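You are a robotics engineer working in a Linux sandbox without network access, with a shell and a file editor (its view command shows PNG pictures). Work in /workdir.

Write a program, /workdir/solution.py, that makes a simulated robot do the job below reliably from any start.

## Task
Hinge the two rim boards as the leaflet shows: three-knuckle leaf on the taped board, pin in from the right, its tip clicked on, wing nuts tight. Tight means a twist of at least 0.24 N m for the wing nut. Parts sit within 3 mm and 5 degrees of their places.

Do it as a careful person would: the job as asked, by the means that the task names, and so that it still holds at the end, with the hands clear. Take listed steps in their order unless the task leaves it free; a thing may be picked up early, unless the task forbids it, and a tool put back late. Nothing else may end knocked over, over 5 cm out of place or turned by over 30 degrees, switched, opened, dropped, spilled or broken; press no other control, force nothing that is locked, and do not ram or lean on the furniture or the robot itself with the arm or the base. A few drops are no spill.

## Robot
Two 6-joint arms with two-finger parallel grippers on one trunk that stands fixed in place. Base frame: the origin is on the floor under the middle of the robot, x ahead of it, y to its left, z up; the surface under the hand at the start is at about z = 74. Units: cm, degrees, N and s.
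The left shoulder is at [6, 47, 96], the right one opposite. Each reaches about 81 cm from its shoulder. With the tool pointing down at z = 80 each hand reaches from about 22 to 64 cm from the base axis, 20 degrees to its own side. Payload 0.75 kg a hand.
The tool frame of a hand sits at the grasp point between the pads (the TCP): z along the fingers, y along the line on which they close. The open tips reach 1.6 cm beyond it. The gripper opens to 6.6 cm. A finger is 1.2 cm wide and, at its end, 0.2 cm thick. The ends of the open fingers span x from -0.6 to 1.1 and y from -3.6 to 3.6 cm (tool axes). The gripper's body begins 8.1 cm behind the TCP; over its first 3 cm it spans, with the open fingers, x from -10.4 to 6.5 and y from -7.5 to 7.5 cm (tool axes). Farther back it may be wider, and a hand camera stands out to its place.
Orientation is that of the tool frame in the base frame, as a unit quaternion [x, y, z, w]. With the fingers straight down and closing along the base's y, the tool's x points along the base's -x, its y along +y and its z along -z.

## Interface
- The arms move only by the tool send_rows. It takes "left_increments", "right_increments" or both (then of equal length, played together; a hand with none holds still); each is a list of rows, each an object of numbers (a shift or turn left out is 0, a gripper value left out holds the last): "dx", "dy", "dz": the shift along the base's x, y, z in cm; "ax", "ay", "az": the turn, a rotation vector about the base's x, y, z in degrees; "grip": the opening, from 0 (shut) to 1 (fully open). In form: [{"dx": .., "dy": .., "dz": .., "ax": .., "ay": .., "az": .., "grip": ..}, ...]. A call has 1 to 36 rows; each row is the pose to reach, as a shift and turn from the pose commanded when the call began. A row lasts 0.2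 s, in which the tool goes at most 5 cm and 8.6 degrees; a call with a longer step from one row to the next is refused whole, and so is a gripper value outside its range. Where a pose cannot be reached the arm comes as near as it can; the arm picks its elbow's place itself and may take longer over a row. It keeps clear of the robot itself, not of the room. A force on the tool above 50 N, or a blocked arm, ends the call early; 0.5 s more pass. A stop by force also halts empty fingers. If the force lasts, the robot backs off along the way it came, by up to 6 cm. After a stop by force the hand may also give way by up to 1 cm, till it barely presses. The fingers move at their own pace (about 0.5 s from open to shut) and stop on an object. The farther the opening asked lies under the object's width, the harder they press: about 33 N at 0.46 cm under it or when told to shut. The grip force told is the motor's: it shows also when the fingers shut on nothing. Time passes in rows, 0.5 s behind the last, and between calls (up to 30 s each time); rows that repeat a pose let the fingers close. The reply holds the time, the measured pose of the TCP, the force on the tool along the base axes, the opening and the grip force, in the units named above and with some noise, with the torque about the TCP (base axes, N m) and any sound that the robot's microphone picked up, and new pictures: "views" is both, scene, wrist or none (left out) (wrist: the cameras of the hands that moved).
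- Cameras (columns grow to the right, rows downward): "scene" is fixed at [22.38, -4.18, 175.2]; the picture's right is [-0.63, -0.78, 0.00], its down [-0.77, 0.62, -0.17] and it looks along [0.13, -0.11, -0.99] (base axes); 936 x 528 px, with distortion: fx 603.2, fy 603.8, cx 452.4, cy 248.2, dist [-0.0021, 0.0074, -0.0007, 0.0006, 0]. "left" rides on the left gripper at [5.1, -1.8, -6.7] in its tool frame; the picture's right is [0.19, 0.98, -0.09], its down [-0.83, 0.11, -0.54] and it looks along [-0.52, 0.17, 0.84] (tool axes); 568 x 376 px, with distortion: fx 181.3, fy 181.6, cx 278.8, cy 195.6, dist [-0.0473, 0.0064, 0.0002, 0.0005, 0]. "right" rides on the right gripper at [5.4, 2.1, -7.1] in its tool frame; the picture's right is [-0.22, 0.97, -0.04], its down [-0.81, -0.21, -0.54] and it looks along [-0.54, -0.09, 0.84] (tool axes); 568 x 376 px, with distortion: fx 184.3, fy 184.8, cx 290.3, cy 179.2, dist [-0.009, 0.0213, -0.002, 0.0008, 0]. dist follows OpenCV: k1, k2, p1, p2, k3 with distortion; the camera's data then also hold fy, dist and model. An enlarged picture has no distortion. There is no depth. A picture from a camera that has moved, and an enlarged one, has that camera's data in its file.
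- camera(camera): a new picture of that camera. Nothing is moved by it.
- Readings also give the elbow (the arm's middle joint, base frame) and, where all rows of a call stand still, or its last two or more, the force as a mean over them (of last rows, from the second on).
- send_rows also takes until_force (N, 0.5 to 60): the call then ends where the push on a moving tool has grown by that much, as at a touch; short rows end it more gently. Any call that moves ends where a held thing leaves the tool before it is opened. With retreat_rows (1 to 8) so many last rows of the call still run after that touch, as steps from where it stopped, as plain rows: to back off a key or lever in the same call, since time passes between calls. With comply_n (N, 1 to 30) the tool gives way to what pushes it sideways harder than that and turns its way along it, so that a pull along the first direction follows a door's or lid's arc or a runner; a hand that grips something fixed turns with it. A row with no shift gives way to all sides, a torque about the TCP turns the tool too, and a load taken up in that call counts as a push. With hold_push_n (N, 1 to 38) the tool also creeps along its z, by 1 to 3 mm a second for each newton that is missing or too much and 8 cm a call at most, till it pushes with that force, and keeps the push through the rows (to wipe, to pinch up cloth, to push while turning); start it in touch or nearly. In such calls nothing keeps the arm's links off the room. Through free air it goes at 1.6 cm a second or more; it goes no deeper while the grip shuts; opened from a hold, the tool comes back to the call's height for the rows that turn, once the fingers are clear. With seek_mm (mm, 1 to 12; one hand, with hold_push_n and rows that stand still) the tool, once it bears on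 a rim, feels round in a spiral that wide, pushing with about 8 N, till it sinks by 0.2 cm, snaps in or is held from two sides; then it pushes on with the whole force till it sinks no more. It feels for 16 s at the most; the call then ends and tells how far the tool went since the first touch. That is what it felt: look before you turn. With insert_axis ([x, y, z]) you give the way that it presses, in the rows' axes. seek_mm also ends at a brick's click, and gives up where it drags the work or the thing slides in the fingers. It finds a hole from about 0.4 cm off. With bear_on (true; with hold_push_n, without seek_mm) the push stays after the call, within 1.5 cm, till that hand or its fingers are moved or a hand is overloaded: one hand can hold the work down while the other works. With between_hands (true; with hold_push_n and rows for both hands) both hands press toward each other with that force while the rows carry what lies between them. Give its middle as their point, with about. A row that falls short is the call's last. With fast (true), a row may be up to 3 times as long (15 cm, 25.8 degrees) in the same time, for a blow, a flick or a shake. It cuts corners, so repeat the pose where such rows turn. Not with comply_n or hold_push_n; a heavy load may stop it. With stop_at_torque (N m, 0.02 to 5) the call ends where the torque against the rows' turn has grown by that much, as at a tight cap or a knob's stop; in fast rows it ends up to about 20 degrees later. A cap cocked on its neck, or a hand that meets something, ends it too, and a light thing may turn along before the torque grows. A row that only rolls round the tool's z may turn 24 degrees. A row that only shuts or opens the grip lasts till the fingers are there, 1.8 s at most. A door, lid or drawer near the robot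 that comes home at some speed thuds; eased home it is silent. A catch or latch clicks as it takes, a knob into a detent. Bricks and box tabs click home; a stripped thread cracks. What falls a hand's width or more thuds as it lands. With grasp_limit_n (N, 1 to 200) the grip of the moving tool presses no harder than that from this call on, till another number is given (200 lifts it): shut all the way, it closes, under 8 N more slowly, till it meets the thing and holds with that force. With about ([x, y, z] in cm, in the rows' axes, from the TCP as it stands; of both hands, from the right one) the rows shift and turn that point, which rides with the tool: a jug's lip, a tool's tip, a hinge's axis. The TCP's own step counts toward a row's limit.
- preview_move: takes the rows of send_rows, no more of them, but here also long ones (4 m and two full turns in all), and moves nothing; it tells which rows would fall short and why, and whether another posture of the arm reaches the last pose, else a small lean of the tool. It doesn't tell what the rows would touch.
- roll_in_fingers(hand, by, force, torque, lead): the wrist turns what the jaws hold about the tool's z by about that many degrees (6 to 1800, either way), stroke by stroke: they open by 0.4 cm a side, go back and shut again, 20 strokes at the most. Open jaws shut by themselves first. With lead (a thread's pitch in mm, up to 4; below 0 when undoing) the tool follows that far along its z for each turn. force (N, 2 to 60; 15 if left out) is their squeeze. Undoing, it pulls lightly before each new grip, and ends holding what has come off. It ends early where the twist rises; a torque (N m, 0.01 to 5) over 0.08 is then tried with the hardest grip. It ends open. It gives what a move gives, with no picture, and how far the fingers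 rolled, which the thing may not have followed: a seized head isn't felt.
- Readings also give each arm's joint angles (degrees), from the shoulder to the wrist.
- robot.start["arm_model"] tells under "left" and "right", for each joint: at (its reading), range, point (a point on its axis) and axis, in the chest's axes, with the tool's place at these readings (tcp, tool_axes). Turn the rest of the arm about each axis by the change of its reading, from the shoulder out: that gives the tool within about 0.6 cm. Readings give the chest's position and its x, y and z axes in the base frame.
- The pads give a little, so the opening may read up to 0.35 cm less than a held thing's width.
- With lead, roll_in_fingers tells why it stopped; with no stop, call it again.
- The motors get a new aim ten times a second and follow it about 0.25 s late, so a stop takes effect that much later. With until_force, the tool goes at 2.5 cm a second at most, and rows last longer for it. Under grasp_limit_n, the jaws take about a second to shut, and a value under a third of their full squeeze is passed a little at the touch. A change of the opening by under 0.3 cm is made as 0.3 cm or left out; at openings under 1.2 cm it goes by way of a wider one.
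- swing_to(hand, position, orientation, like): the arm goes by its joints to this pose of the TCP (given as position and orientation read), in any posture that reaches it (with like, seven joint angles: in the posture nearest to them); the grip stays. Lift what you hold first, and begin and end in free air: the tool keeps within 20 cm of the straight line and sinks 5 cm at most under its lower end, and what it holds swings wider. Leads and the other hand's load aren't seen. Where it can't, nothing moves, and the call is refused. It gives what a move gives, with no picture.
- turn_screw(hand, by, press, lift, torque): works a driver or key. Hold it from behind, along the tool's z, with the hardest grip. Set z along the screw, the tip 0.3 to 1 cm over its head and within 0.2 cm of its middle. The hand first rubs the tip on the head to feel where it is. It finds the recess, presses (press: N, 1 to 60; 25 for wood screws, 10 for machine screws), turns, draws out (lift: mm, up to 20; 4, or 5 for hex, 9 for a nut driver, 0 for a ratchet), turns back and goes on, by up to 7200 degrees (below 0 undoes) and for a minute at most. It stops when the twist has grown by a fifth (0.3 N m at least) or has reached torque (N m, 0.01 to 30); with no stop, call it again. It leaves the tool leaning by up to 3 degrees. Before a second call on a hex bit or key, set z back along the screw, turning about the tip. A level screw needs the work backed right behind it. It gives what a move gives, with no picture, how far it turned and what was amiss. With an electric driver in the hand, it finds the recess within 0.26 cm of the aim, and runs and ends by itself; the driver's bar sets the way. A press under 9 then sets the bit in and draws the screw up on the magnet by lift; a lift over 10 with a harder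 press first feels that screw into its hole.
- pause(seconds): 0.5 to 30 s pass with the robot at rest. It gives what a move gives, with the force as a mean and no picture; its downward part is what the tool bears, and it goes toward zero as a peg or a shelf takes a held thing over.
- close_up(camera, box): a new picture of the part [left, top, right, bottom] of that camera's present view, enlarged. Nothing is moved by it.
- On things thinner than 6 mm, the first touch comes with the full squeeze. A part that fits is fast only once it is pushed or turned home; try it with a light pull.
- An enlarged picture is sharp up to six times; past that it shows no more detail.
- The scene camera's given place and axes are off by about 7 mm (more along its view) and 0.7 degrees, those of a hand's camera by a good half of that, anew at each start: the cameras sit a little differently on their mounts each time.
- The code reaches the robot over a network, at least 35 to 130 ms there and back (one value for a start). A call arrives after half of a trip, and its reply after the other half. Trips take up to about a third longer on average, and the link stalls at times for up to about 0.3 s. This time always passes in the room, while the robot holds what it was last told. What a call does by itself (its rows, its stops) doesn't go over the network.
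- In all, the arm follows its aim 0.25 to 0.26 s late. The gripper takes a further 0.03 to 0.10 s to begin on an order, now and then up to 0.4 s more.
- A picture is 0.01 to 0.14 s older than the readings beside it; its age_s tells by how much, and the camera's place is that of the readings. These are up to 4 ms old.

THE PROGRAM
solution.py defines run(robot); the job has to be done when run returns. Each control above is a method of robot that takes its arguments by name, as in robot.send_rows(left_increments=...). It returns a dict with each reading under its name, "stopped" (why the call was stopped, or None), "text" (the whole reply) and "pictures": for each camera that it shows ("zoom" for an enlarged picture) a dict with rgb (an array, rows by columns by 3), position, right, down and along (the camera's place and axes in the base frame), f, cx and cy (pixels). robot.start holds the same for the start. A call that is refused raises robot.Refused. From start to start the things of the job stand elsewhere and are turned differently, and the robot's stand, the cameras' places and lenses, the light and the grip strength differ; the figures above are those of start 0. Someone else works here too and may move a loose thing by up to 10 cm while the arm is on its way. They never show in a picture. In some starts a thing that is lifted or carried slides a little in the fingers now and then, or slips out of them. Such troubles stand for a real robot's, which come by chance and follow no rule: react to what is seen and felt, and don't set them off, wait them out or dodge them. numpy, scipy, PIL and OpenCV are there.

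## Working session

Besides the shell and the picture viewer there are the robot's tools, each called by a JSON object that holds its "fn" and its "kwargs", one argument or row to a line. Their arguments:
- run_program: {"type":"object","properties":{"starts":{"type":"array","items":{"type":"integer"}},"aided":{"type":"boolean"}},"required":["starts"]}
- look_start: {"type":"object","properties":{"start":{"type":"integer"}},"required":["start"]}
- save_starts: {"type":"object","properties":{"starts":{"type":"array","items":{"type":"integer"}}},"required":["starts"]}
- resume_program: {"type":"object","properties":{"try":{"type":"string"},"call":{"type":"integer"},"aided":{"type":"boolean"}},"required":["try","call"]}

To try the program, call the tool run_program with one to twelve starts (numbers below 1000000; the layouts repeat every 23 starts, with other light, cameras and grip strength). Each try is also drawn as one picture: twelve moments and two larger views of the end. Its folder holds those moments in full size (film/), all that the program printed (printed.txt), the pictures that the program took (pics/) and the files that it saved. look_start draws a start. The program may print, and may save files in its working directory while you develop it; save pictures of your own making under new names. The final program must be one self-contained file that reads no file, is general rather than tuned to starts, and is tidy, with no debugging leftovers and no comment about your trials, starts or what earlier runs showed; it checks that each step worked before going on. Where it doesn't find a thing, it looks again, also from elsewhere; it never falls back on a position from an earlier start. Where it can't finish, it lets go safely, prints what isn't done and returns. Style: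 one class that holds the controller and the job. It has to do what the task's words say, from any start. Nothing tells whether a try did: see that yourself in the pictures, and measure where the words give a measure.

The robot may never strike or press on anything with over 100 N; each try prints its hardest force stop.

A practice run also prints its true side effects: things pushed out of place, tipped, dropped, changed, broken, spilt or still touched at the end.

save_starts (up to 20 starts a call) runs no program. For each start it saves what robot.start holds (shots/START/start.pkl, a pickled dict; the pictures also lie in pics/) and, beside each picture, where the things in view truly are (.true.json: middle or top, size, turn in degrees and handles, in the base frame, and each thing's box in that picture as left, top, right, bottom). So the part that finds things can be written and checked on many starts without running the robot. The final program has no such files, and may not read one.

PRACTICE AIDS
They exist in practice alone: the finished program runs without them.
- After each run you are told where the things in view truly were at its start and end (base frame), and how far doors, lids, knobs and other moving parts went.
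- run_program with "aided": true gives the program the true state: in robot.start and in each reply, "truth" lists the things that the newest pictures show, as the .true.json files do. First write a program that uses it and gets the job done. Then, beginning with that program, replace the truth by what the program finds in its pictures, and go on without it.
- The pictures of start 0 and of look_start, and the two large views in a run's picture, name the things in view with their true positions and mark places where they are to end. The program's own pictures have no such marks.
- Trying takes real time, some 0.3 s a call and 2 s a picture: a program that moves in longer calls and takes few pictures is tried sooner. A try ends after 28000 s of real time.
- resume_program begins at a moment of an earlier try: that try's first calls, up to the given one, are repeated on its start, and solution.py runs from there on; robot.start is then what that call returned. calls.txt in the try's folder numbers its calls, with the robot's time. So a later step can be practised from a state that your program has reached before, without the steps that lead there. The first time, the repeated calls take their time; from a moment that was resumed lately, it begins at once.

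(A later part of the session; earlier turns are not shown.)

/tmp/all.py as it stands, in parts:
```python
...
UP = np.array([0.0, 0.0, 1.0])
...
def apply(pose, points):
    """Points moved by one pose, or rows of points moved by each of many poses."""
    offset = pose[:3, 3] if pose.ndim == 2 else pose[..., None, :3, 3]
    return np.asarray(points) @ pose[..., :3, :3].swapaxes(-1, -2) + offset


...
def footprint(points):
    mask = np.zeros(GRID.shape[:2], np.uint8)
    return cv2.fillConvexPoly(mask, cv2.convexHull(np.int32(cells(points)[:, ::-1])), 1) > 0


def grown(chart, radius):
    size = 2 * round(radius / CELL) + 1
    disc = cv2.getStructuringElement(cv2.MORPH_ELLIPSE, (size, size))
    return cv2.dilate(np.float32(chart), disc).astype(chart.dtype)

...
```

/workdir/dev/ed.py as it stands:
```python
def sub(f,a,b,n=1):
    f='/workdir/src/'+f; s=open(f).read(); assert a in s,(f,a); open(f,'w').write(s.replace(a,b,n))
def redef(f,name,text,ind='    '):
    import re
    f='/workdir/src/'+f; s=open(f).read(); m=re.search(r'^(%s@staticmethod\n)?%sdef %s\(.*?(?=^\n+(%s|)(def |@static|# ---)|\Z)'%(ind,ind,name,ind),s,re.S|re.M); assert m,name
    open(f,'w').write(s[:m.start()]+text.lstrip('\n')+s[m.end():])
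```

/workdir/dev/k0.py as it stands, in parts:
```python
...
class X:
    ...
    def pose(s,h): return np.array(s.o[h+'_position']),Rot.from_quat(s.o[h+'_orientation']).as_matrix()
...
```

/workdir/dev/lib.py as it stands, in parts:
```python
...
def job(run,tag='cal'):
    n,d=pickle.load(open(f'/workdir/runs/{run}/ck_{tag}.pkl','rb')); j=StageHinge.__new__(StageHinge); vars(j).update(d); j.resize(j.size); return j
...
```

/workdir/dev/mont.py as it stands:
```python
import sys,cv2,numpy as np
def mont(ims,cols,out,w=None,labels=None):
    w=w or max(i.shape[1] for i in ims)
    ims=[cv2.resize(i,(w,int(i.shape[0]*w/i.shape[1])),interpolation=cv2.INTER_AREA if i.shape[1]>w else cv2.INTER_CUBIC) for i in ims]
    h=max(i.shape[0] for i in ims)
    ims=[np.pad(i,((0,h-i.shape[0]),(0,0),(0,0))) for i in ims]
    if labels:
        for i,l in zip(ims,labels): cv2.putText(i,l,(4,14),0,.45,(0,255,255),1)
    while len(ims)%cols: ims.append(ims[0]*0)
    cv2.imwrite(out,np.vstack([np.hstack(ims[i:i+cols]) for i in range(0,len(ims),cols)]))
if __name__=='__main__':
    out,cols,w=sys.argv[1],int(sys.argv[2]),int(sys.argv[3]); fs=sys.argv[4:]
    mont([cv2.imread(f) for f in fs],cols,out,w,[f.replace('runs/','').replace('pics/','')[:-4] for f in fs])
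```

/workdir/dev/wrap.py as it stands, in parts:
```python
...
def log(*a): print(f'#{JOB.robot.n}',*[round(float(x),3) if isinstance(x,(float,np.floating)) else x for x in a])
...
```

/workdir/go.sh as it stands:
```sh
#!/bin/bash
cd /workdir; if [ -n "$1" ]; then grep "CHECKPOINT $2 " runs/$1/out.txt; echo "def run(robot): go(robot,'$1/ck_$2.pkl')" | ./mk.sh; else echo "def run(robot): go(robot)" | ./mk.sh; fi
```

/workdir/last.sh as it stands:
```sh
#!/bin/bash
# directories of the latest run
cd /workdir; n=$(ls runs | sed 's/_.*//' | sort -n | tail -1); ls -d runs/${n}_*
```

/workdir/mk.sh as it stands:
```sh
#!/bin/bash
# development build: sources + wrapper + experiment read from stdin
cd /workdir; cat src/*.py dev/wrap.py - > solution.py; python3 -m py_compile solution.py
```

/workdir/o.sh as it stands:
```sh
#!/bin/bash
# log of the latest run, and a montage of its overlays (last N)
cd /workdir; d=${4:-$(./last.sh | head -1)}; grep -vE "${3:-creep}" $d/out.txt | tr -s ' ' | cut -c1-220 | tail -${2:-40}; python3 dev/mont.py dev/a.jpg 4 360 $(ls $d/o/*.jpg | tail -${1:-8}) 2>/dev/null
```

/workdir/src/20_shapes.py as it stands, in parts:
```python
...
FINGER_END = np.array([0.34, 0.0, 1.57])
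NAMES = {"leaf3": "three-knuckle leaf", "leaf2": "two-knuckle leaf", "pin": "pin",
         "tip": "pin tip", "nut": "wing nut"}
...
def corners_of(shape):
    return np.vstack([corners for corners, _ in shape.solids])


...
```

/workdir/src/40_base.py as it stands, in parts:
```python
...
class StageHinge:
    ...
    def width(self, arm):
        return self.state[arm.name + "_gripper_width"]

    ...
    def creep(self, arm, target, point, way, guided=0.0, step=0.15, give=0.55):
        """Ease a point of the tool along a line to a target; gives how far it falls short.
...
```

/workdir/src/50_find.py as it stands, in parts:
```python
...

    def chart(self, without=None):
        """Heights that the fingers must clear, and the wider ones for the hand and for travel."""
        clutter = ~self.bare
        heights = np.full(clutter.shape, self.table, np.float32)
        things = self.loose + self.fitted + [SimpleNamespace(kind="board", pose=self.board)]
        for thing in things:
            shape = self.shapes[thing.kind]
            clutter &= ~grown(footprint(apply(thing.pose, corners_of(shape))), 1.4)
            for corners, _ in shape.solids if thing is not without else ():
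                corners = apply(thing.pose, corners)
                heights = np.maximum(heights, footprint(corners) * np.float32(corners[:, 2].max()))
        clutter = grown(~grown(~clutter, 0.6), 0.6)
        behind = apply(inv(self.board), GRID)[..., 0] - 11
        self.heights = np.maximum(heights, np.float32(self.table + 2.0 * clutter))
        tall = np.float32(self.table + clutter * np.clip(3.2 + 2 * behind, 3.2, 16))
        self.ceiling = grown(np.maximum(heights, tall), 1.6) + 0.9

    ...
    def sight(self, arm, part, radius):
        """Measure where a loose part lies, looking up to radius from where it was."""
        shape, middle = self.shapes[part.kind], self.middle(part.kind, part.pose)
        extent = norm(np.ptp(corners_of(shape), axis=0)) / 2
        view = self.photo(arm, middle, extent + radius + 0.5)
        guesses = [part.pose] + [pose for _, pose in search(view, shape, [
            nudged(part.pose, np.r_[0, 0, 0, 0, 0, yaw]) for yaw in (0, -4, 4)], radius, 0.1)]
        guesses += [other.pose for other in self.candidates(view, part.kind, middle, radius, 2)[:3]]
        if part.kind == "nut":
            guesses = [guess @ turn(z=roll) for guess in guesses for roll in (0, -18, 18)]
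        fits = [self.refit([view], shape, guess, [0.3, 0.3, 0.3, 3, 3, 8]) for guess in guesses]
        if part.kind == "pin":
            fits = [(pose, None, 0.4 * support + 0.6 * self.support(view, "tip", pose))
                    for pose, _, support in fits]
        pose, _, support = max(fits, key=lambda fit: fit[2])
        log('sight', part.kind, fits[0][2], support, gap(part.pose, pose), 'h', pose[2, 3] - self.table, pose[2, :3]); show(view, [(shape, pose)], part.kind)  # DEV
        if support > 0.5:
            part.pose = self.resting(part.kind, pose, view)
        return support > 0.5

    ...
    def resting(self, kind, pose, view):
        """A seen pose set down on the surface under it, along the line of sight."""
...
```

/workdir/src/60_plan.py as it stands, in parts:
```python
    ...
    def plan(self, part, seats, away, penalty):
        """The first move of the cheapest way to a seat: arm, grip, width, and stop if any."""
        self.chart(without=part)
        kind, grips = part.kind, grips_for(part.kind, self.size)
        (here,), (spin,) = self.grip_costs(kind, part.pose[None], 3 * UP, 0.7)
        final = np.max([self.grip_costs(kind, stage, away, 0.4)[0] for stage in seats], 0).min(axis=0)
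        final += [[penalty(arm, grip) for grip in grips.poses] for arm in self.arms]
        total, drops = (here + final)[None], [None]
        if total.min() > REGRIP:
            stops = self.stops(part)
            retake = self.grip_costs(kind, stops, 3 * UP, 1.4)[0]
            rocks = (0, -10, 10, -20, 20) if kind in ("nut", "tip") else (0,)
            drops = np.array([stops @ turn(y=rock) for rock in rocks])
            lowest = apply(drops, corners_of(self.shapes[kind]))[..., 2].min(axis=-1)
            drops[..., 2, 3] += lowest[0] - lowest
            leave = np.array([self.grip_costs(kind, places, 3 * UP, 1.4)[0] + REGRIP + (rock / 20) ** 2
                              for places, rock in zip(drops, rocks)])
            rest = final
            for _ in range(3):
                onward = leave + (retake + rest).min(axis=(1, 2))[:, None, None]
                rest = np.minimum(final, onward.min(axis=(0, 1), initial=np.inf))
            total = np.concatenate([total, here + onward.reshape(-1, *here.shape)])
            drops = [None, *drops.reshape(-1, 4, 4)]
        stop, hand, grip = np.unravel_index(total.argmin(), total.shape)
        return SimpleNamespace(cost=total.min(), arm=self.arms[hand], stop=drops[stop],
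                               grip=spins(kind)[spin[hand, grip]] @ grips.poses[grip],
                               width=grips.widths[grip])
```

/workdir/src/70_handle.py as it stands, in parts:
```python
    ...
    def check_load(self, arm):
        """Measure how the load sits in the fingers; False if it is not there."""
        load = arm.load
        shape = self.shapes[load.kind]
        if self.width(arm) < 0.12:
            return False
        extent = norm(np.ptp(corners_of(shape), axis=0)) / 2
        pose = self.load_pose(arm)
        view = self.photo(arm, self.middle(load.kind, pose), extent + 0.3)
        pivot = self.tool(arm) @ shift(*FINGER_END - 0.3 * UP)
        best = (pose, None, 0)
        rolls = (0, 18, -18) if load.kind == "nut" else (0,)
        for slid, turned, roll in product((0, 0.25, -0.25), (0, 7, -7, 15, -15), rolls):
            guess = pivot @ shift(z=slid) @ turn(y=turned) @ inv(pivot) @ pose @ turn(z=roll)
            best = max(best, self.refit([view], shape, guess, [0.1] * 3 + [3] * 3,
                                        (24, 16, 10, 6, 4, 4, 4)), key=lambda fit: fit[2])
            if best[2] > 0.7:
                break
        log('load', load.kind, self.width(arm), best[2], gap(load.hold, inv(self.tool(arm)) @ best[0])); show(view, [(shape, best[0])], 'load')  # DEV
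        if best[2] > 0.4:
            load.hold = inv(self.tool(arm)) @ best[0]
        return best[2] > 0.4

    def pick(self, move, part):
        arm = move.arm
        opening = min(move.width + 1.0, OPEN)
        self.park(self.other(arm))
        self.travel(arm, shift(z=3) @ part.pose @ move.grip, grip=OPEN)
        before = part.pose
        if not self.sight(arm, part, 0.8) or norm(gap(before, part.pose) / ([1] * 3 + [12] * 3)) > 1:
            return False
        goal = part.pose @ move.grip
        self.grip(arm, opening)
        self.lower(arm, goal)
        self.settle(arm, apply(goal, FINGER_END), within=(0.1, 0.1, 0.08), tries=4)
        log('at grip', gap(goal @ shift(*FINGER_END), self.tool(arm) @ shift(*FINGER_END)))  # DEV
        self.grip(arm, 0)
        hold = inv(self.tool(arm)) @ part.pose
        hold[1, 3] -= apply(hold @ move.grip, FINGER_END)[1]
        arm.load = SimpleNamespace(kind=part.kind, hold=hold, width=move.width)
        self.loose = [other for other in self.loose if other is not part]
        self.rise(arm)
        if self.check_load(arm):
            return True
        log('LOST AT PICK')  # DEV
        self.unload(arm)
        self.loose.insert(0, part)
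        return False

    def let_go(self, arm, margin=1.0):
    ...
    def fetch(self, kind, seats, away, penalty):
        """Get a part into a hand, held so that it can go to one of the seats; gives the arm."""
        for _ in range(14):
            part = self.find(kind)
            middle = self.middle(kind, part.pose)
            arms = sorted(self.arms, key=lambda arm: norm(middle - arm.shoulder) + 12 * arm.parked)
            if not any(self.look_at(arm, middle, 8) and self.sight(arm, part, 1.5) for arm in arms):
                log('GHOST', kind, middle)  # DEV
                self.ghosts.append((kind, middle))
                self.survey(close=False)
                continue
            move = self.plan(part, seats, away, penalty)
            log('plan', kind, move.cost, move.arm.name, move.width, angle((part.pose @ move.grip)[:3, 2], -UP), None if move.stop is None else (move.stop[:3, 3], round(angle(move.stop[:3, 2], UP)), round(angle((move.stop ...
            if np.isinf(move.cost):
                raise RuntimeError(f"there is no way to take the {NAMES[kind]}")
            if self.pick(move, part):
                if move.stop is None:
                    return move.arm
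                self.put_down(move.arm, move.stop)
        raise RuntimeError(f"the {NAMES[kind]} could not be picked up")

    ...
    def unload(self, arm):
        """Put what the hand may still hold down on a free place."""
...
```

```bash
cd /workdir && cat src/30_vision.py; sed -n 298,330p src/40_base.py; ./o.sh 8 40
```

```text
# ---------------------------------------------------------------- vision


def make_view(picture):
    """A picture with its lens and the pose of its camera as the robot reads it."""
    pose = np.eye(4)
    pose[:3] = np.array([picture[key] for key in ("right", "down", "along", "position")]).T
    return SimpleNamespace(rgb=np.float32(picture["rgb"]), f=picture["f"], pose=pose,
                           centre=np.array([picture["cx"], picture["cy"]]), blockers=[])


def project(view, points):
    """Pixels of points given in the camera's frame."""
    return view.centre + view.f * points[..., :2] / np.maximum(points[..., 2:], 0.05)


def sample(image, pixels):
    return cv2.remap(image, np.float32(pixels), None, cv2.INTER_LINEAR,
                     borderMode=cv2.BORDER_REPLICATE)


def hidden(points, eye, solids, margin):
    """Which points the solids, grown by margin, hide from the eye."""
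    out = np.zeros(len(points), bool)
    for _, planes in solids:
        room = margin - planes[:, :3] @ eye - planes[:, 3]
        rate = (points - eye) @ planes[:, :3].T + 1e-12
        reach = room / rate
        enter = np.where(rate < 0, reach, 0).max(axis=1)
        leave = np.where(rate > 0, reach, 1).min(axis=1)
        out |= np.maximum(enter, 0) < np.minimum(leave, 1)
    return out


def outline(view, shape, pose, count=300):
    """Visible edge points (shape's frame) and their normals in the picture.

    pose is that of the shape in the camera's frame; so are those of view.blockers.
    """
    eye = inv(pose)[:3, 3]
    lines = list(shape.marks)
    for corners, planes in shape.solids:
        ahead = -planes[np.argmax(planes[:, :3] @ eye + planes[:, 3]), :3]
        rays = corners - eye
        flat = rays @ np.linalg.svd(ahead[None])[2][1:].T / (rays @ ahead)[:, None]
        order = cv2.convexHull(np.float32(flat - flat.mean(axis=0)), returnPoints=False)[:, 0]
        lines.append(corners[np.r_[order, order[0]]])
    starts = np.vstack([line[:-1] for line in lines])
    steps = np.vstack([np.diff(line, axis=0) for line in lines])
    run = np.r_[0, np.cumsum(norm(steps, axis=1))]
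    places = np.interp((np.arange(count) + 0.5) / count * run[-1], run, np.arange(len(run)))
    which = places.astype(int)
    points = starts[which] + (places - which)[:, None] * steps[which]
    seen = apply(pose, points)
    pixels = project(view, seen)
    along = project(view, apply(pose, points + 0.01 * steps[which])) - pixels
    normals = along[:, ::-1] * (1, -1) / (norm(along, axis=1)[:, None] + 1e-12)
    keep = (seen[:, 2] > 1) & ~hidden(points, eye, shape.solids, -0.01)
    keep &= ((pixels > 4) & (pixels < np.array(view.rgb.shape[1::-1]) - 5)).all(axis=1)
    for other, place, margin in view.blockers:
        back = inv(place)
        keep &= ~hidden(apply(back, seen), back[:3, 3], other.solids, margin)
    return points[keep], normals[keep]


def contrast(step, level):
    """Relative colour steps, with changes of hue counted above those that shadows make."""
    ratio = step / (level + 12)
    grey = ratio.mean(axis=-1, keepdims=True)
    return 0.6 * grey + 1.6 * (ratio - grey)


def edges_across(view, pixels, normals, reach):
    """Offsets and strengths (0 to 1) of the edges on the normals, within reach pixels."""
    offsets = np.arange(-reach - 3, reach + 4)
    spots = pixels[:, None] + offsets[:, None] * normals[:, None]
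    aside = (normals[:, ::-1] * (1, -1))[:, None]
    strip = sum(sample(view.rgb, spots + k * aside) for k in (-2.4, -1.2, 0, 1.2, 2.4)) / 5
    strip = cv2.GaussianBlur(strip, (7, 1), 1.0)
    slope = norm(strip[:, 3:-1] - strip[:, 1:-3], axis=2)
    before, after = strip[:, 1:-5], strip[:, 5:-1]
    size = norm(contrast(after - before, (after + before) / 2), axis=2)
    low, mid, high = slope[:, :-2], slope[:, 1:-1], slope[:, 2:]
    peak = (mid > low) & (mid >= high)
    fine = np.where(peak, 0.5 * (low - high) / np.minimum(low - 2 * mid + high, -1e-6), 0)
    floor = 0.05 + 2 * np.percentile(size, 30)
    return offsets[3:-3] + fine, peak * size ** 3 / (size ** 3 + floor ** 3)


def fit_edges(items, spread, reaches=(16, 10, 6, 4, 3, 3)):
    """Fit parameters so that outlines lie on edges.

    items are (view, shape, place, count), where place(parameters) is the shape's pose in
    the camera's frame; spread is how far each parameter is expected to lie from zero.
    Gives the parameters, their covariance and each item's share of outline on an edge.
    """
    spread = np.array(spread, float)
    unit = np.eye(len(spread))
    x = np.zeros(len(spread))
    normal, support = unit, []
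    for reach in reaches:
        slopes, offsets, strengths, owners = [], [], [], []
        for index, (view, shape, place, count) in enumerate(items):
            points, normals = outline(view, shape, place(x * spread), count)
            if len(points) < 3:
                continue
            pixels = project(view, apply(place(x * spread), points))
            moved = [project(view, apply(place((x + 1e-3 * e) * spread), points)) for e in unit]
            slopes.append(((np.array(moved) - pixels) * normals).sum(axis=2).T / 1e-3)
            offset, strength = edges_across(view, pixels, normals, int(reach) + 3)
            offsets.append(offset)
            strengths.append(strength)
            owners.append(np.full(len(points), index))
        if not slopes:
            return x, np.diag(spread ** 2), np.zeros(len(items))
        slopes, offsets, strengths = np.vstack(slopes), np.vstack(offsets), np.vstack(strengths)
        owners, rows, step = np.concatenate(owners), np.arange(len(slopes)), 0 * x
        for width in reach * np.array([0.7, 0.5, 0.4, 0.33]):
            votes = strengths / (1 + ((offsets - (slopes @ step)[:, None]) / width) ** 2) ** 2
            best = votes.argmax(axis=1)
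            weights = votes[rows, best] / (1 + 0.5 * reach) ** 2
            normal = slopes.T @ (weights[:, None] * slopes) + unit
            step = np.linalg.solve(normal, slopes.T @ (weights * offsets[rows, best]) - x)
        x = x + step
        near = np.abs(offsets - (slopes @ step)[:, None]) < 0.6 * reach
        hits = (strengths * near).max(axis=1)
        support = [hits[owners == i].sum() / max((owners == i).sum(), 0.15 * item[3])
                   for i, item in enumerate(items)]
    return x * spread, inv(normal) * np.outer(spread, spread), np.array(support)


def edge_field(image):
    """Per pixel, the doubled direction of the edge, as long as the edge is certain."""
    image = cv2.GaussianBlur(image, (0, 0), 0.7)
    gx, gy = (contrast(cv2.Sobel(image, -1, *axis) / 4, image) for axis in ((1, 0), (0, 1)))
    xx, yy, xy = (gx * gx).sum(axis=2), (gy * gy).sum(axis=2), (gx * gy).sum(axis=2)
    field = np.dstack([xx - yy, 2 * xy]) / (xx + yy + 0.12 ** 2)[..., None]
    return cv2.GaussianBlur(field, (0, 0), 0.7)


def search(view, shape, poses, radius, cell, keep=1):
    """Slide each pose (base frame) level by up to radius; the best (score, pose) pairs."""
    corners = apply(poses[0], corners_of(shape))
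    middle = np.r_[poses[0][:2, 3], np.median(corners[:, 2])]
    eye, back = view.pose[:3, 3], inv(view.pose)

    def on_plane(pixels):
        rays = np.c_[(pixels - view.centre) / view.f, np.ones(len(pixels))] @ back[:3, :3]
        spots = eye + rays * (middle[2] - eye[2]) / np.minimum(rays[:, 2:], -0.05)
        return (spots - middle)[:, :2] / cell

    pad = int(1.6 * norm(corners - middle, axis=1).max() / cell) + 3
    half = int(radius / cell)
    ticks = np.arange(-half - pad, half + pad + 1) * cell
    grid = middle + np.dstack([*np.meshgrid(ticks, ticks), np.zeros((len(ticks),) * 2)])
    image, covered = from_above(view, grid, cell)
    field = edge_field(image) * covered[..., None]
    best = np.zeros((2 * half + 1,) * 2, np.float32)
    winner = np.zeros(best.shape, int)
    for index, pose in enumerate(poses):
        points, normals = outline(view, shape, back @ pose, 240)
        drawn = project(view, apply(back @ pose, points))
        spots = on_plane(drawn)
        along = on_plane(drawn + normals[:, ::-1] * (1, -1)) - spots
        twice = 2 * np.arctan2(along[:, 0], -along[:, 1])
        inside = (np.abs(spots) < pad).all(axis=1)
        columns, rows = (np.round(spots[inside]).astype(int) + pad).T
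        template = np.zeros((2 * pad + 1, 2 * pad + 1, 2), np.float32)
        np.add.at(template, (rows, columns), np.c_[np.cos(twice), np.sin(twice)][inside])
        score = cv2.matchTemplate(field, template, cv2.TM_CCORR) / max(len(points), 60)
        winner[score > best] = index
        best = np.maximum(best, score)
    rows, columns = np.nonzero((best == cv2.dilate(best, np.ones((9, 9)))) & (best > 0.05))
    order = np.argsort(-best[rows, columns])[:keep]
    return [(best[r, c], shift((c - half) * cell, (r - half) * cell) @ poses[winner[r, c]])
            for r, c in zip(rows[order], columns[order])]



def from_above(view, points, cell):
    """The picture's colours at a grid of points, and which of them it covers."""
    seen = apply(inv(view.pose), points)
    pixels = project(view, seen)
    inside = ((pixels > 2) & (pixels < np.array(view.rgb.shape[1::-1]) - 3)).all(axis=-1)
    blur = 0.35 * cell * view.f / np.median(seen[inside][:, 2]) if inside.any() else 1
    return sample(cv2.GaussianBlur(view.rgb, (0, 0), max(0.3, blur)), pixels), inside


def hue(rgb):
    """Two colour ratios that do not change with brightness."""
    return np.diff(np.log(rgb + 6), axis=-1)


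def colour_of(view, shape, pose):
    """The median colour over a shape's first body."""
    corners = shape.solids[0][0]
    points = np.array([corners.mean(axis=0) * (1 - k) + corners * k for k in (0.2, 0.4, 0.6, 0.8)])
    return np.median(sample(view.rgb, project(view, apply(inv(view.pose) @ pose, points))), (0, 1))


# ---------------------------------------------------------------- maps of the table

CELL = 0.2
GRID = np.dstack(np.meshgrid(np.arange(14, 82, CELL), np.arange(-60, 52, CELL), [0], indexing="ij"))


def cells(points):
    index = np.round((np.asarray(points)[..., :2] - GRID[0, 0, :2]) / CELL).astype(np.int32)
    return np.clip(index, 0, np.array(GRID.shape[:2]) - 1)


def lookup(chart, points):
    index = cells(points)
    return chart[index[..., 0], index[..., 1]]


def footprint(points):
    mask = np.zeros(GRID.shape[:2], np.uint8)
    return cv2.fillConvexPoly(mask, cv2.convexHull(np.int32(cells(points)[:, ::-1])), 1) > 0


def grown(chart, radius):
    size = 2 * round(radius / CELL) + 1
    disc = cv2.getStructuringElement(cv2.MORPH_ELLIPSE, (size, size))
    return cv2.dilate(np.float32(chart), disc).astype(chart.dtype)
        for index in 1 + np.argsort(-stats[1:, cv2.CC_STAT_AREA])[:3]:
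            ray = view.pose[:3, :3] @ np.r_[(centres[index] - view.centre) / view.f, 1]
            tape = view.pose[:3, 3] + ray * (top - view.pose[2, 3]) / ray[2]
            if stats[index, cv2.CC_STAT_AREA] < 25 or norm(tape[:2]) > 90:
                continue
            near = self.photo(arm, tape - (8, 0, 0), 16)
            poses = [shift(*tape) @ shift(-8) @ turn(z=yaw) for yaw in range(-60, 61, 3)]
            _, pose, size = max(((*hit, size) for size in np.arange(0.9, 1.15, 0.03)
                                 for hit in search(near, board_shape(size), poses, 9, 0.3)),
                                key=lambda hit: hit[0], default=(0, poses[0], 1))
            change, _, support = fit_edges(
                [(near, board_shape(size), lambda x: inv(near.pose) @ nudged(pose, x)
                  @ np.diag([1 + x[6]] * 3 + [1]), 500)], [1, 1, 0.2, 2, 2, 3, 0.02])
            if support[0] > 0.55:
                pose = nudged(pose, change)
                self.board = shift(*pose[:3, 3]) @ turn(z=heading(pose[:, 0]))
                self.resize(size * (1 + change[6]))
                return True
        return False

    def find_board(self):
        for arm in self.arms:
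            self.park(arm)
        if self.spot_board(None):
            return
        for arm in self.arms:
            self.travel(arm, pointing((38, arm.side * 12, 108), 0, 10))
            if self.spot_board(arm):
                return
            self.park(arm)
        raise RuntimeError("the boards were not found")

    def sight_board(self, arm, rough):
#495 sight nut 0.889 0.889 [-0.03 0.03 0.1 0.01 0.38 -2.25] h 0.729 [-1. -0.01 0. ]
#495 plan nut 11.28 right 1.141 30.001 (array([ 32.23, -25.99, 74.48]), 90, 30)
#498 sight nut 0.742 0.742 [-0.05 0.08 -0.02 -0.3 0.55 -0.36] h 0.64 [-1. -0.01 0.01]
#509 at grip [ 0.01 -0.04 0.03 -0.47 1.94 0.04]
#512 load nut 1.05 0.778 [ 0.13 0.01 0.03 -1.78 -15.86 -4.16]
#515 at drop [-0.06 -0.02 0.03 -0.21 0.1 0.11]
#520 sight nut 0.912 0.937 [-0.12 -0.46 0.08 18.22 -1.02 15.01] h 0.738 [-0.95 0.31 -0.02]
#520 plan nut 7.352 right 3.175 21.319 (array([ 38.77, -16.96, 77.63]), 10, 60)
#523 sight nut 0.601 0.729 [ 0.03 0.11 0.09 17.98 -2.76 -0.51] h 0.766 [-0.95 0.31 0.03]
#533 at grip [ 0.02 0.02 0.04 -0.13 0.46 -0.11]
#536 load nut 1.98 0.347 [-0.08 0.05 0.23 16.38 -1.92 6.76]
#536 LOST AT PICK
#539 at drop [ 0.17 0.02 0.04 0.14 -0.32 0.09]
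#544 sight nut 0.224 0.726 [ 0.13 0.41 -0. 16.91 -6.48 -48.31] h 0.666 [-0.95 0.3 0.01]
#544 plan nut inf left 3.175 40.408 None
Traceback (most recent call last):
 File "solution.py", line 1726, in run
 self.assemble()
 ~~~~~~~~~~~~~^^
 File "solution.py", line 1717, in assemble
 if not any(step() for _ in range(4)):
 ~~~^^^^^^^^^^^^^^^^^^^^^^^^^^
 File "solution.py", line 1717, in <genexpr>
 if not any(step() for _ in range(4)):
 ~~~~^^
 File "solution.py", line 1706, in <lambda>
 steps.append((f"{row} {hand} wing nut tight", lambda x=x, y=y: self.fit_nut(x, y)))
 ~~~~~~~~~~~~^^^^^^
 File "solution.py", line 1685, in fit_nut
 arm = self.deliver("nut", seats, 2 * UP, lambda arm: self.offer_nut(arm, stud))
 File "solution.py", line 1401, in deliver
 arm = self.fetch(kind, np.array(seats), away, penalty)
 File "solution.py", line 1359, in fetch
 raise RuntimeError(f"there is no way to take the {NAMES[kind]}")
RuntimeError: there is no way to take the wing nut
Stopped: there is no way to take the wing nut.
Not done: far left wing nut tight; far right wing nut tight; near left wing nut tight; near right wing nut tight
#545 END 4 t 846.1 real 69
```

View /workdir/dev/a.jpg

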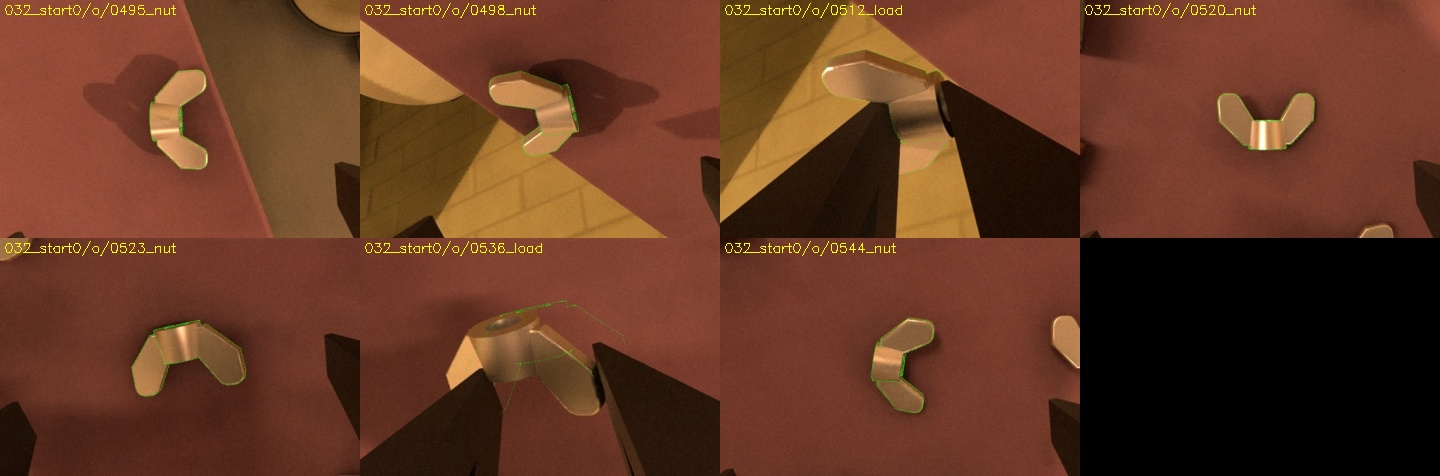

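View /workdir/start0/pics/000_scene.png

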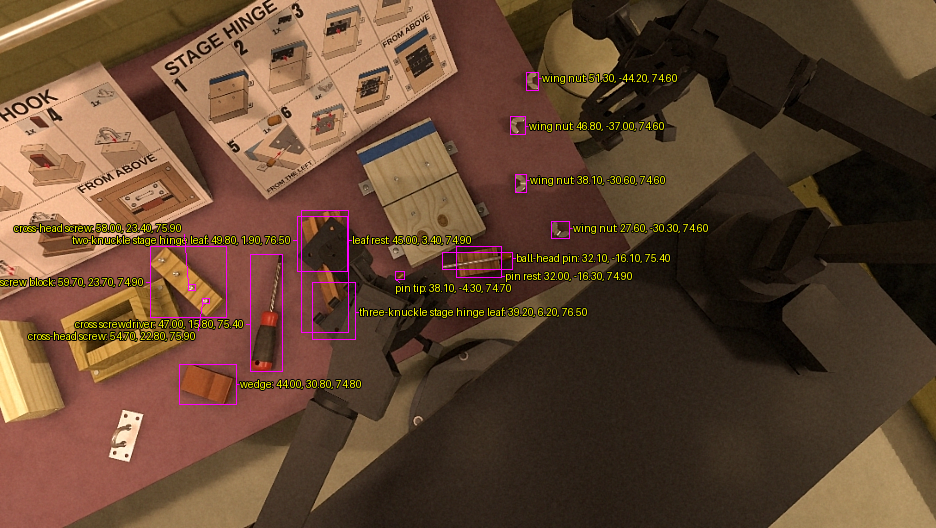

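```bash
cd /workdir && head -c 1500 dev/all.txt; grep -c . dev/all.txt; grep "wing" dev/all.txt | awk -F'|' '{print $0}' | head -8
```

```text
-- 0
   three-knuc 39.2 6.2 76.5 | 8.8 5.5 1.5 | 98.0 0
   two-knuckl 49.8 1.9 76.5 | 8.8 5.5 1.5 | 103.0 0
   ball-head  32.1 -16.1 75.4 | 1.5 1.5 11.6 | -29.0 90
   pin tip 38.1 -4.3 74.7 | 1.5 1.5 1.8 | 93.0 90
   wing nut 38.1 -30.6 74.6 | 3.2 1.2 1.8 | 141.0 90
   wing nut 27.6 -30.3 74.6 | 3.2 1.2 1.8 | 11.0 90
   wing nut 46.8 -37.0 74.6 | 3.2 1.2 1.8 | -66.0 90
   wing nut 51.3 -44.2 74.6 | 3.2 1.2 1.8 | -33.0 90
   pin rest 32.0 -16.3 74.9 | 6.9 3.9 1.9 | -119.0 0
   leaf rest 45.0 3.4 74.9 | 6.8 21.5 1.9 | -110.0 0
-- 1
   three-knuc 43.2 21.3 76.7 | 9.1 5.7 1.5 | -55.0 0
   two-knuckl 55.3 18.2 76.7 | 9.1 5.7 1.5 | 89.0 0
   ball-head  29.5 -1.2 75.7 | 1.5 1.5 12.0 | -4.0 90
   pin tip 35.8 11.2 75.1 | 1.5 1.5 1.8 | -10.0 0
   wing nut 30.2 -11.8 74.8 | 3.3 1.3 1.8 | 17.0 90
   wing nut 35.1 -18.7 74.8 | 3.3 1.3 1.8 | 77.0 90
   wing nut 40.1 -9.8 74.8 | 3.3 1.3 1.8 | -75.0 90
   wing nut 39.3 -22.1 74.8 | 3.3 1.3 1.8 | -93.0 90
   pin rest 29.4 -1.5 75.1 | 7.1 4.1 1.9 | -94.0 0
   leaf rest 49.5 19.5 75.1 | 6.6 22.3 1.8 | -108.0 0
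-- 2
   three-knuc 36.2 27.8 77.1 | 9.5 6.0 1.6 | -88.0 0
   two-knuckl 48.0 29.9 77.1 | 9.5 6.0 1.6 | 164.0 0
   ball-head  29.4 -0.1 76.1 | 1.6 1.6 12.5 | -21.0 90
   pin tip 26.1 17.3 75.3 | 1.6 1.6 1.9 | -171.0 90
   wing nut 37.9 -1.4 75.1 | 3.5 1.3 1.9 | -22.0 90
   wing nut 35.2 -9.8 75.1 | 3.5 1.3 1.9 | 27.0 90
   wing nut 55.5 1.5 75.1 | 3.5 1.3 1.9 | -161.0 90
   wing nut 50.6 -6.1 75.1 | 3.5 1.3 1.9 | 97.0 90
   pin rest 29.3 252
   wing nut 38.1 -30.6 74.6 | 3.2 1.2 1.8 | 141.0 90
   wing nut 27.6 -30.3 74.6 | 3.2 1.2 1.8 | 11.0 90
   wing nut 46.8 -37.0 74.6 | 3.2 1.2 1.8 | -66.0 90
   wing nut 51.3 -44.2 74.6 | 3.2 1.2 1.8 | -33.0 90
   wing nut 30.2 -11.8 74.8 | 3.3 1.3 1.8 | 17.0 90
   wing nut 35.1 -18.7 74.8 | 3.3 1.3 1.8 | 77.0 90
   wing nut 40.1 -9.8 74.8 | 3.3 1.3 1.8 | -75.0 90
   wing nut 39.3 -22.1 74.8 | 3.3 1.3 1.8 | -93.0 90
```

```bash
cd /workdir && cat > dev/map.py <<'E'
import sys; sys.path.insert(0,'/workdir/dev')
from lib import *
def mapim(j):
    j.chart()
    h=np.clip((j.heights-j.table)/5,0,1); c=np.clip((j.ceiling-j.table)/12,0,1)
    return (np.dstack([j.bare*.5,h,c])*255).astype('u1')[::-1,::-1]
if __name__=='__main__':
    ims=[mapim(job(*a.split(':'))) for a in sys.argv[1:]]
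    while len(ims)%2 and len(ims)>1: ims.append(0*ims[0])
    cv2.imwrite('/workdir/dev/a.jpg',np.vstack([np.hstack(ims[i:i+2]) for i in range(0,len(ims),2)]))
E
python3 dev/map.py 031_start0:clicked; sed -n 1,400p dev/all.txt | grep -E "^--|wing|tip" | awk '/^--/{printf "\n%s:",$2;next} {split($0,a,"|"); n=split(a[1],b," "); split(a[3],c," "); printf " %s(%d,%d;%d,%d)",substr(b[2],1,1),b[n-2],b[n-1],c[1],c[2]}'; echo; cat dev/t11.py | head -30
```

```text
0: t(38,-4;93,90) n(38,-30;141,90) n(27,-30;11,90) n(46,-37;-66,90) n(51,-44;-33,90)
1: t(35,11;-10,0) n(30,-11;17,90) n(35,-18;77,90) n(40,-9;-75,90) n(39,-22;-93,90)
2: t(26,17;-171,90) n(37,-1;-22,90) n(35,-9;27,90) n(55,1;-161,90) n(50,-6;97,90)
3: t(35,5;147,90) n(50,-16;-45,90) n(32,-9;-50,0) n(59,-9;49,90) n(64,-19;33,90)
4: t(33,13;91,90) n(44,-4;3,90) n(36,-15;7,90) n(51,-5;16,0) n(63,-5;-14,90)
5: t(29,12;0,90) n(35,-15;-77,90) n(25,-13;174,90) n(45,-3;45,90) n(53,-17;-165,90)
6: t(54,8;44,90) n(50,-14;139,90) n(41,-22;169,90) n(52,-19;-121,90) n(55,-24;-74,90)
7: t(31,20;94,0) n(43,-6;-24,90) n(60,-8;-112,90) n(53,-3;-39,90) n(44,-12;-171,90)
8: t(28,-8;118,90) n(47,-10;-45,90) n(33,-8;-75,90) n(41,-5;-168,90) n(40,-10;-20,90)
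9: t(34,17;178,90) n(44,-3;170,90) n(47,-9;120,90) n(59,-10;112,90) n(66,-13;104,90)
10: t(30,4;-66,90) n(38,-4;126,90) n(41,-15;-167,90) n(43,-4;129,90) n(56,-13;-39,90)
11: t(33,4;-140,0) n(39,-9;30,90) n(47,-19;-180,90) n(54,-13;160,90) n(43,-17;-89,90)
12: t(46,7;-65,0) n(49,-16;-118,90) n(41,-24;-6,90) n(56,-14;40,90) n(60,-30;-174,90)
13: t(34,15;-32,90) n(31,-10;-165,90) n(32,-17;22,90) n(58,-10;66,90) n(40,-22;104,90)
14: t(29,6;-151,0) n(36,0;55,90) n(41,-17;75,90) n(57,-9;166,90) n(47,-12;-123,90)
15: t(28,20;-105,90) n(39,-3;165,90) n(34,-2;171,90) n(44,-1;-127,90) n(47,-8;-17,90)
16: t(38,-6;169,90) n(36,-18;-164,90) n(46,-34;-23,90) n(48,-20;51,90) n(43,-25;-4,90)
17: t(29,6;-57,90) n(31,-23;-5,90) n(25,-33;14,90) n(38,-27;-92,90) n(48,-33;-64,90)
18: t(35,-7;119,0) n(49,-23;172,90) n(32,-27;-42,90) n(46,-19;149,90) n(47,-33;91,90)
19: t(42,12;-8,90) n(35,-17;-48,90) n(47,-13;81,90) n(56,-19;-81,90) n(49,-22;131,90)
20: t(42,6;109,0) n(48,-20;46,90) n(40,-29;-60,90) n(53,-14;126,90) n(51,-27;55,90)
21: t(37,0;-83,90) n(39,-13;115,90) n(52,-17;-117,90) n(48,-10;-129,90) n(43,-16;179,90)
22: t(31,2;147,0) n(33,-7;-141,90) n(39,-19;-98,90) n(44,-12;-87,90) n(46,-17;-97,90)
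from lib import *
for n,(B,s,sh) in pickle.load(open('boards.pkl','rb')).items():
    j=job('027_start0','leaf2'); j.board=B; j.resize(s); j.table=B[2,3]-3.7*s; j.bare[:]=True; j.loose=[]
    for a,h in zip(j.arms,sh): a.errors*=0; a.shoulder=h
    j.fitted[0].pose=B; j.fitted[1].pose=B@turn(z=180); j.chart(); way=B[:3,1]; o=[]
    for kind,P,away in (('pin',B@shift(0,-HINGE_END*s,AXIS_HEIGHT*s)@turn(x=-90),UP-12*way),('tip',B@shift(0,(HINGE_END+.4)*s,AXIS_HEIGHT*s)@turn(x=90),UP+2*way)):
        o.append(j.grip_costs(kind,P[None],away,.4)[0][0].min(axis=1).round(1))
    for a in j.arms:
        P=B@turn(z=90*a.side-90)@shift(0,(HINGE_END+CAP_LENGTH)*s,AXIS_HEIGHT*s)@turn(x=90)
        G=np.array([turn(y=180+l)@shift(-.96,0,-.97) for l in (101,108,115,122)]); c=j.pose_costs(a,P@spins('tip')[:,None]@G,.4,UP*3)
        o.append(c.min(axis=0).round(1))
    print(n,B[:3,3].round(),round(heading(B[:,0])),*o)
```

View /workdir/dev/a.jpg

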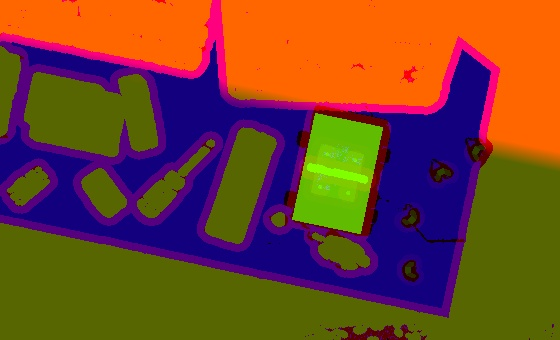

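```bash
cd /workdir && cat > /tmp/e.py <<'E'
import sys; sys.path.insert(0,'/workdir/dev')
from ed import *
sub('70_handle.py','''        log('at grip',''','''        if part.kind == "nut" and part.rolled:
            self.creep(arm, apply(goal, FINGER_END) - 0.5 * UP, FINGER_END, -UP, step=0.1, give=0.3)
        log('at grip',''')
sub('70_handle.py','''        self.unload(arm)
        self.loose.insert(0, part)
        return False
''','''        if self.width(arm) < 0.12:
            self.loose.insert(0, part)
        self.unload(arm)
        return False
''')
sub('50_find.py','''            part.pose = self.resting(part.kind, pose, view)
''','''            part.pose, part.rolled = self.resting(part.kind, pose, view), abs(pose[2, 1]) > 0.12
''')
sub('60_plan.py','(0, -10, 10, -20, 20)','(0, -10, 10, -20, 20, -28, 28)')
sub('60_plan.py','''        self.chart(without=part)
''','')
sub('50_find.py','def chart(self, without=None):','def chart(self, without=None, leeway=0.0):')
sub('50_find.py','''            clutter &= ~grown(footprint(apply(thing.pose, corners_of(shape))), 1.4)''','''            clutter &= ~grown(footprint(apply(thing.pose, corners_of(shape))),
                              1.4 + leeway * (thing is without))''')
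sub('70_handle.py','''        for _ in range(14):
''','''        leeway = 0.0
        for _ in range(16):
''')
sub('70_handle.py','''            move = self.plan(''','''            self.chart(part, leeway)
            move = self.plan(''')
sub('70_handle.py','''                raise RuntimeError(f"there is no way to take the {NAMES[kind]}")
            if self.pick''','''                self.loose.append(self.loose.pop([other is part for other in self.loose].index(True)))
                leeway = min(leeway + 0.7, 2.8)
            elif self.pick''')
E
python3 /tmp/e.py && ./go.sh 031_start0 clicked
```

```text
#491 CHECKPOINT clicked t 731.7 real 69
```

{"fn": "resume_program", "kwargs": {
  "try": "031_start0",
  "call": 491,
  "aided": true
}}

```text
start 0: the program ran to its end; ended at 2026 s after 645 calls; force stops 0; side effects: none; picture: runs/033_start0/film.png
truly, at the start (base frame, cm): three-knuckle stage hinge leaf middle [39.2, 6.2, 76.5], turned 98.0 degrees; two-knuckle stage hinge leaf middle [49.8, 1.9, 76.5], turned 103.0 degrees; ball-head pin middle [32.1, -16.1, 75.4], turned -29.0 degrees; pin tip middle [38.1, -4.3, 74.7], turned 93.0 degrees; wing nut middle [38.1, -30.6, 74.6], turned 141.0 degrees; wing nut middle [27.6, -30.3, 74.6], turned 11.0 degrees; wing nut middle [46.8, -37.0, 74.6], turned -66.0 degrees; wing nut middle [51.3, -44.2, 74.6], turned -33.0 degrees; pin rest middle [32.0, -16.3, 74.9], turned -119.0 degrees; leaf rest middle [45.0, 3.4, 74.9], turned -110.0 degrees; cross screwdriver middle [47.0, 15.8, 75.4], turned -44.0 degrees; cross-head screw middle [54.7, 22.8, 75.9], turned -79.0 degrees; wedge middle [44.0, 30.8, 74.8], turned -55.0 degrees; cross-head screw middle [58.0, 23.4, 75.9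], turned -79.0 degrees; screw block middle [59.7, 23.7, 74.9], turned -79.0 degrees
truly, at the end (base frame, cm): three-knuckle stage hinge leaf middle [49.3, -16.6, 78.4], turned -104.0 degrees; two-knuckle stage hinge leaf middle [45.1, -15.6, 78.4], turned -104.0 degrees; ball-head pin middle [47.1, -16.5, 78.5], turned 166.0 degrees; pin tip middle [48.5, -11.0, 78.5], turned 152.0 degrees; wing nut middle [49.9, -19.7, 78.8], turned 133.0 degrees; wing nut middle [43.3, -18.2, 78.8], turned 152.0 degrees; wing nut middle [44.6, -12.6, 78.8], turned -13.0 degrees; wing nut middle [51.1, -14.1, 78.8], turned -91.0 degrees; eye hook middle [45.6, 45.9, 76.1], turned -51.0 degrees; wedge middle [44.0, 30.8, 74.8], turned -55.0 degrees; pin rest middle [32.0, -16.3, 74.9], turned -118.0 degrees; hanger block middle [63.4, 51.5, 78.2], turned 167.0 degrees; cross-head screw middle [54.7, 22.8, 75.9], turned -79.0 degrees; cross screwdriver middle [47.0, 15.8, 75.4], turned -44.0 degrees; cross-head screw middle [58.0, 23.4, 75.9], turned -79.0 degrees
```

```bash
cd /workdir && ./o.sh 8 150 'creep|locate|twist|sight|at drop|at grip'; grep twist runs/033_start0/out.txt | head -12
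```

```text
#495 plan nut 11.29 right 1.141 30.0 (array([ 32.23, -25.99, 74.48]), 90, 30)
#511 load nut 1.08 0.739 [ 0.14 -0.05 0.05 -3.3 -18.34 -7.87]
#519 plan nut 7.325 right 3.175 20.764 (array([ 38.77, -16.96, 77.63]), 10, 60)
#543 load nut 3.03 0.746 [ -0.04 -0.01 -0. -16.18 1.07 -6.56]
#553 plan nut 0.823 right 3.175 9.469 None
#571 load nut 3.09 0.853 [ 0.05 0. 0.01 -0.11 0.28 -0.27]
#573 load nut 3.09 0.822 [ 0.02 -0. -0.01 0.08 0.82 -0.04]
#585 nut on [ 0.02 0.04 -0.14]
#588 nut pull 95 [ 0.05 0.04 -0.19] -0.01
#592 fork right 0
#597 stroke 0 True -27 143 0.675 0.06
#603 stroke 1 True -59 318 0.635 0.04
#608 stroke 2 True -64 497 0.586 0.011
#613 stroke 3 True -64 677 0.536 0.041
#618 stroke 4 True -64 857 0.486 0.09
#624 stroke 5 True -65 1038 0.437 0.079
#629 stroke 6 True -64 1217 0.386 0.05
#634 stroke 7 True -65 1398 0.336 0.001
#639 stroke 8 True -64 1578 0.286 0.02
#645 stroke 9 True -65 1758 0.236 0.101
 #651 ['stopped in row 36 (right hand): the torque grew by the amount asked; the commanded pose is now the measured one']
#668 stroke 10 False -65 1943 0.186 0.409
 #669 ['stopped in row 2 (right hand): the held thing left the tool; the commanded pose is now the measured one']
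 #675 ['stopped in row 16 (right hand): the torque grew by the amount asked; the commanded pose is now the measured one']
#686 stroke 11 False -62 1955 0.135 0.568
 #687 ['stopped in row 3 (right hand): the held thing left the tool; the commanded pose is now the measured one']
#690 tight at 0.312
#690 CHECKPOINT s5 t 1105.2 real 233
#692 plan nut 7.535 right 3.175 19.539 (array([ 38.77, -16.96, 77.63]), 10, 60)
#703 load nut 3.09 0.75 [-0.12 0. -0.13 -0.61 0.63 0.07]
#712 plan nut 0.69 right 3.175 0.85 None
#722 load nut 3.09 0.752 [ 0.1 0.02 -0.03 -0.28 0.58 -0.12]
#725 load nut 3.09 0.929 [-0. 0. 0.01 -0.23 0.15 -0.12]
#740 nut on [-0.03 0.03 -0. ]
#743 nut pull 95 [-0.02 0.04 -0.03] 0.008
#747 fork right 0
#752 stroke 0 True -89 205 0.675 0.06
#758 stroke 1 True -63 383 0.618 0.11
#763 stroke 2 True -64 563 0.568 0.049
#768 stroke 3 True -64 743 0.518 0.04
#773 stroke 4 True -65 923 0.468 0.089
#779 stroke 5 True -65 1104 0.418 0.05
#784 stroke 6 True -64 1284 0.368 0.04
#789 stroke 7 True -64 1463 0.318 0.099
#794 stroke 8 True -65 1644 0.268 0.01
#802 stroke 9 True -64 1824 0.218 0.021
 #808 ['stopped in row 23 (right hand): the torque grew by the amount asked; the commanded pose is now the measured one']
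#824 stroke 10 False -64 1971 0.168 0.558
 #825 ['stopped in row 3 (right hand): the held thing left the tool; the commanded pose is now the measured one']
#828 tight at 0.37
#828 CHECKPOINT s6 t 1388.1 real 412
#831 plan nut 7.62 right 3.175 0.886 (array([ 46.01, -27.83, 74.48]), 90, 0)
#840 load nut 3.09 0.808 [-0.02 0.03 0.01 -0.97 0.1 -1.16]
#848 plan nut 7.182 right 3.175 19.342 (array([ 38.77, -16.96, 77.63]), 10, 60)
#865 load nut 3.03 0.786 [ 0.07 -0.05 0.06 -15.15 1.39 -8.24]
#875 plan nut 0.693 right 3.175 0.825 None
#888 load nut 3.09 0.776 [ 0.09 0.01 -0.02 -0.18 0.37 0.51]
#890 load nut 3.09 0.877 [ 0.01 0.01 -0.02 -0.38 0.29 -0.21]
#908 nut on [ 0.03 -0.01 0.13]
#911 nut pull 85 [ 0.05 -0.01 -0.13] 0.0
#915 fork right 0
#920 stroke 0 True -107 222 0.675 0.05
#926 stroke 1 True -61 399 0.613 0.07
#931 stroke 2 True -65 579 0.564 0.08
#936 stroke 3 True -64 759 0.514 0.05
#941 stroke 4 True -64 939 0.464 0.01
#947 stroke 5 True -65 1119 0.414 0.031
#952 stroke 6 True -64 1299 0.364 0.08
#957 stroke 7 True -65 1479 0.314 0.12
#962 stroke 8 True -65 1659 0.264 0.1
#970 stroke 9 True -65 1839 0.214 0.1
 #976 ['stopped in row 16 (right hand): the torque grew by the amount asked; the commanded pose is now the measured one']
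#991 stroke 10 False -65 1962 0.164 0.578
 #992 ['stopped in row 3 (right hand): the held thing left the tool; the commanded pose is now the measured one']
#995 tight at 0.344
#995 CHECKPOINT s7 t 1724.8 real 619
#998 plan nut 7.51 right 3.175 20.373 (array([ 38.77, -16.96, 77.63]), 10, 60)
#1008 load nut 3.09 0.777 [ 0.02 0. -0.01 -0.31 -0.35 -0.67]
#1017 plan nut 0.614 right 3.175 0.567 None
#1030 load nut 3.09 0.777 [-0. 0.02 -0.05 -0.11 0.24 -0.21]
#1033 load nut 3.09 0.884 [-0.02 -0. 0.03 -0.32 0.44 -0.36]
#1048 nut on [ 0.01 0.01 -0.17]
#1051 nut pull 95 [ 0. 0.02 -0.17] 0.001
#1055 fork right 0
#1060 stroke 0 True -86 202 0.675 0.01
#1066 stroke 1 True -64 382 0.618 0.059
#1071 stroke 2 True -65 562 0.569 0.0
#1076 stroke 3 True -64 742 0.518 0.119
#1081 stroke 4 True -65 922 0.469 0.071
#1087 stroke 5 True -64 1102 0.418 0.099
#1092 stroke 6 True -65 1282 0.369 0.11
#1097 stroke 7 True -65 1462 0.318 0.089
#1102 stroke 8 True -65 1642 0.269 0.02
#1110 stroke 9 True -62 1820 0.218 0.11
 #1116 ['stopped in row 19 (right hand): the torque grew by the amount asked; the commanded pose is now the measured one']
#1131 stroke 10 False -64 1954 0.169 0.567
 #1132 ['stopped in row 3 (right hand): the held thing left the tool; the commanded pose is now the measured one']
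#1135 tight at 0.375
#1135 CHECKPOINT s8 t 2022.1 real 804
#1136 END 8 t 2026.4 real 805
#653   twist 145.774 0.26 0.03
#654   twist 146.831 0.403 0.03
#655   twist 148.139 0.295 0.01
#656   twist 149.364 0.27 0.02
#657   twist 150.588 0.246 0.05
#658   twist 151.825 0.209 0.02
#659   twist 152.893 0.341 0.089
#660   twist 153.962 0.472 0.1
#661   twist 154.88 0.754 0.12
#662   twist 156.03 0.804 0.209
#663   twist 157.217 0.817 0.189
#664   twist 158.376 0.858 0.209
```

View /workdir/runs/033_start0/film.png

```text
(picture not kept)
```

```bash
cd /workdir && grep -E "twist" runs/033_start0/out.txt | sed -n 13,42p | awk '{printf "%s %s %s %s; ", $1,$3,$4,$5}'; cat runs/033_start0/printed.txt | tail -5; ls runs/033_start0
```

```text
#665 159.35 1.084 0.131; #666 159.963 1.671 0.29; #667 160.893 1.941 0.449; #668 162.065 1.969 0.409; #677 -16.904 0.969 0.228; #678 -16.396 1.661 0.379; #679 -14.83 1.295 0.278; #680 -14.219 1.884 0.488; #681 -12.801 1.665 0.399; #682 -12.213 2.278 0.469; #683 -11.072 2.337 0.549; #684 -9.813 2.278 0.528; #685 -8.626 2.291 0.548; #686 -7.526 2.391 0.568; #810 108.639 1.081 0.17; #811 109.341 1.579 0.32; #812 110.5 1.619 0.35; #813 111.611 1.708 0.391; #814 112.897 1.623 0.41; #815 113.786 1.933 0.419; #816 115.151 1.768 0.42; #817 116.341 1.779 0.43; #818 117.398 1.921 0.461; #819 118.513 2.007 0.479; #820 119.638 2.081 0.469; #821 120.602 2.317 0.479; #822 122.127 1.992 0.439; #823 123.055 2.264 0.509; #824 124.082 2.437 0.558; #978 85.441 1.115 0.249; calls.txt
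ck_s5.pkl
ck_s6.pkl
ck_s7.pkl
ck_s8.pkl
film
film.png
lags.txt
o
out.txt
pics
printed.txt
solution.py
v
```

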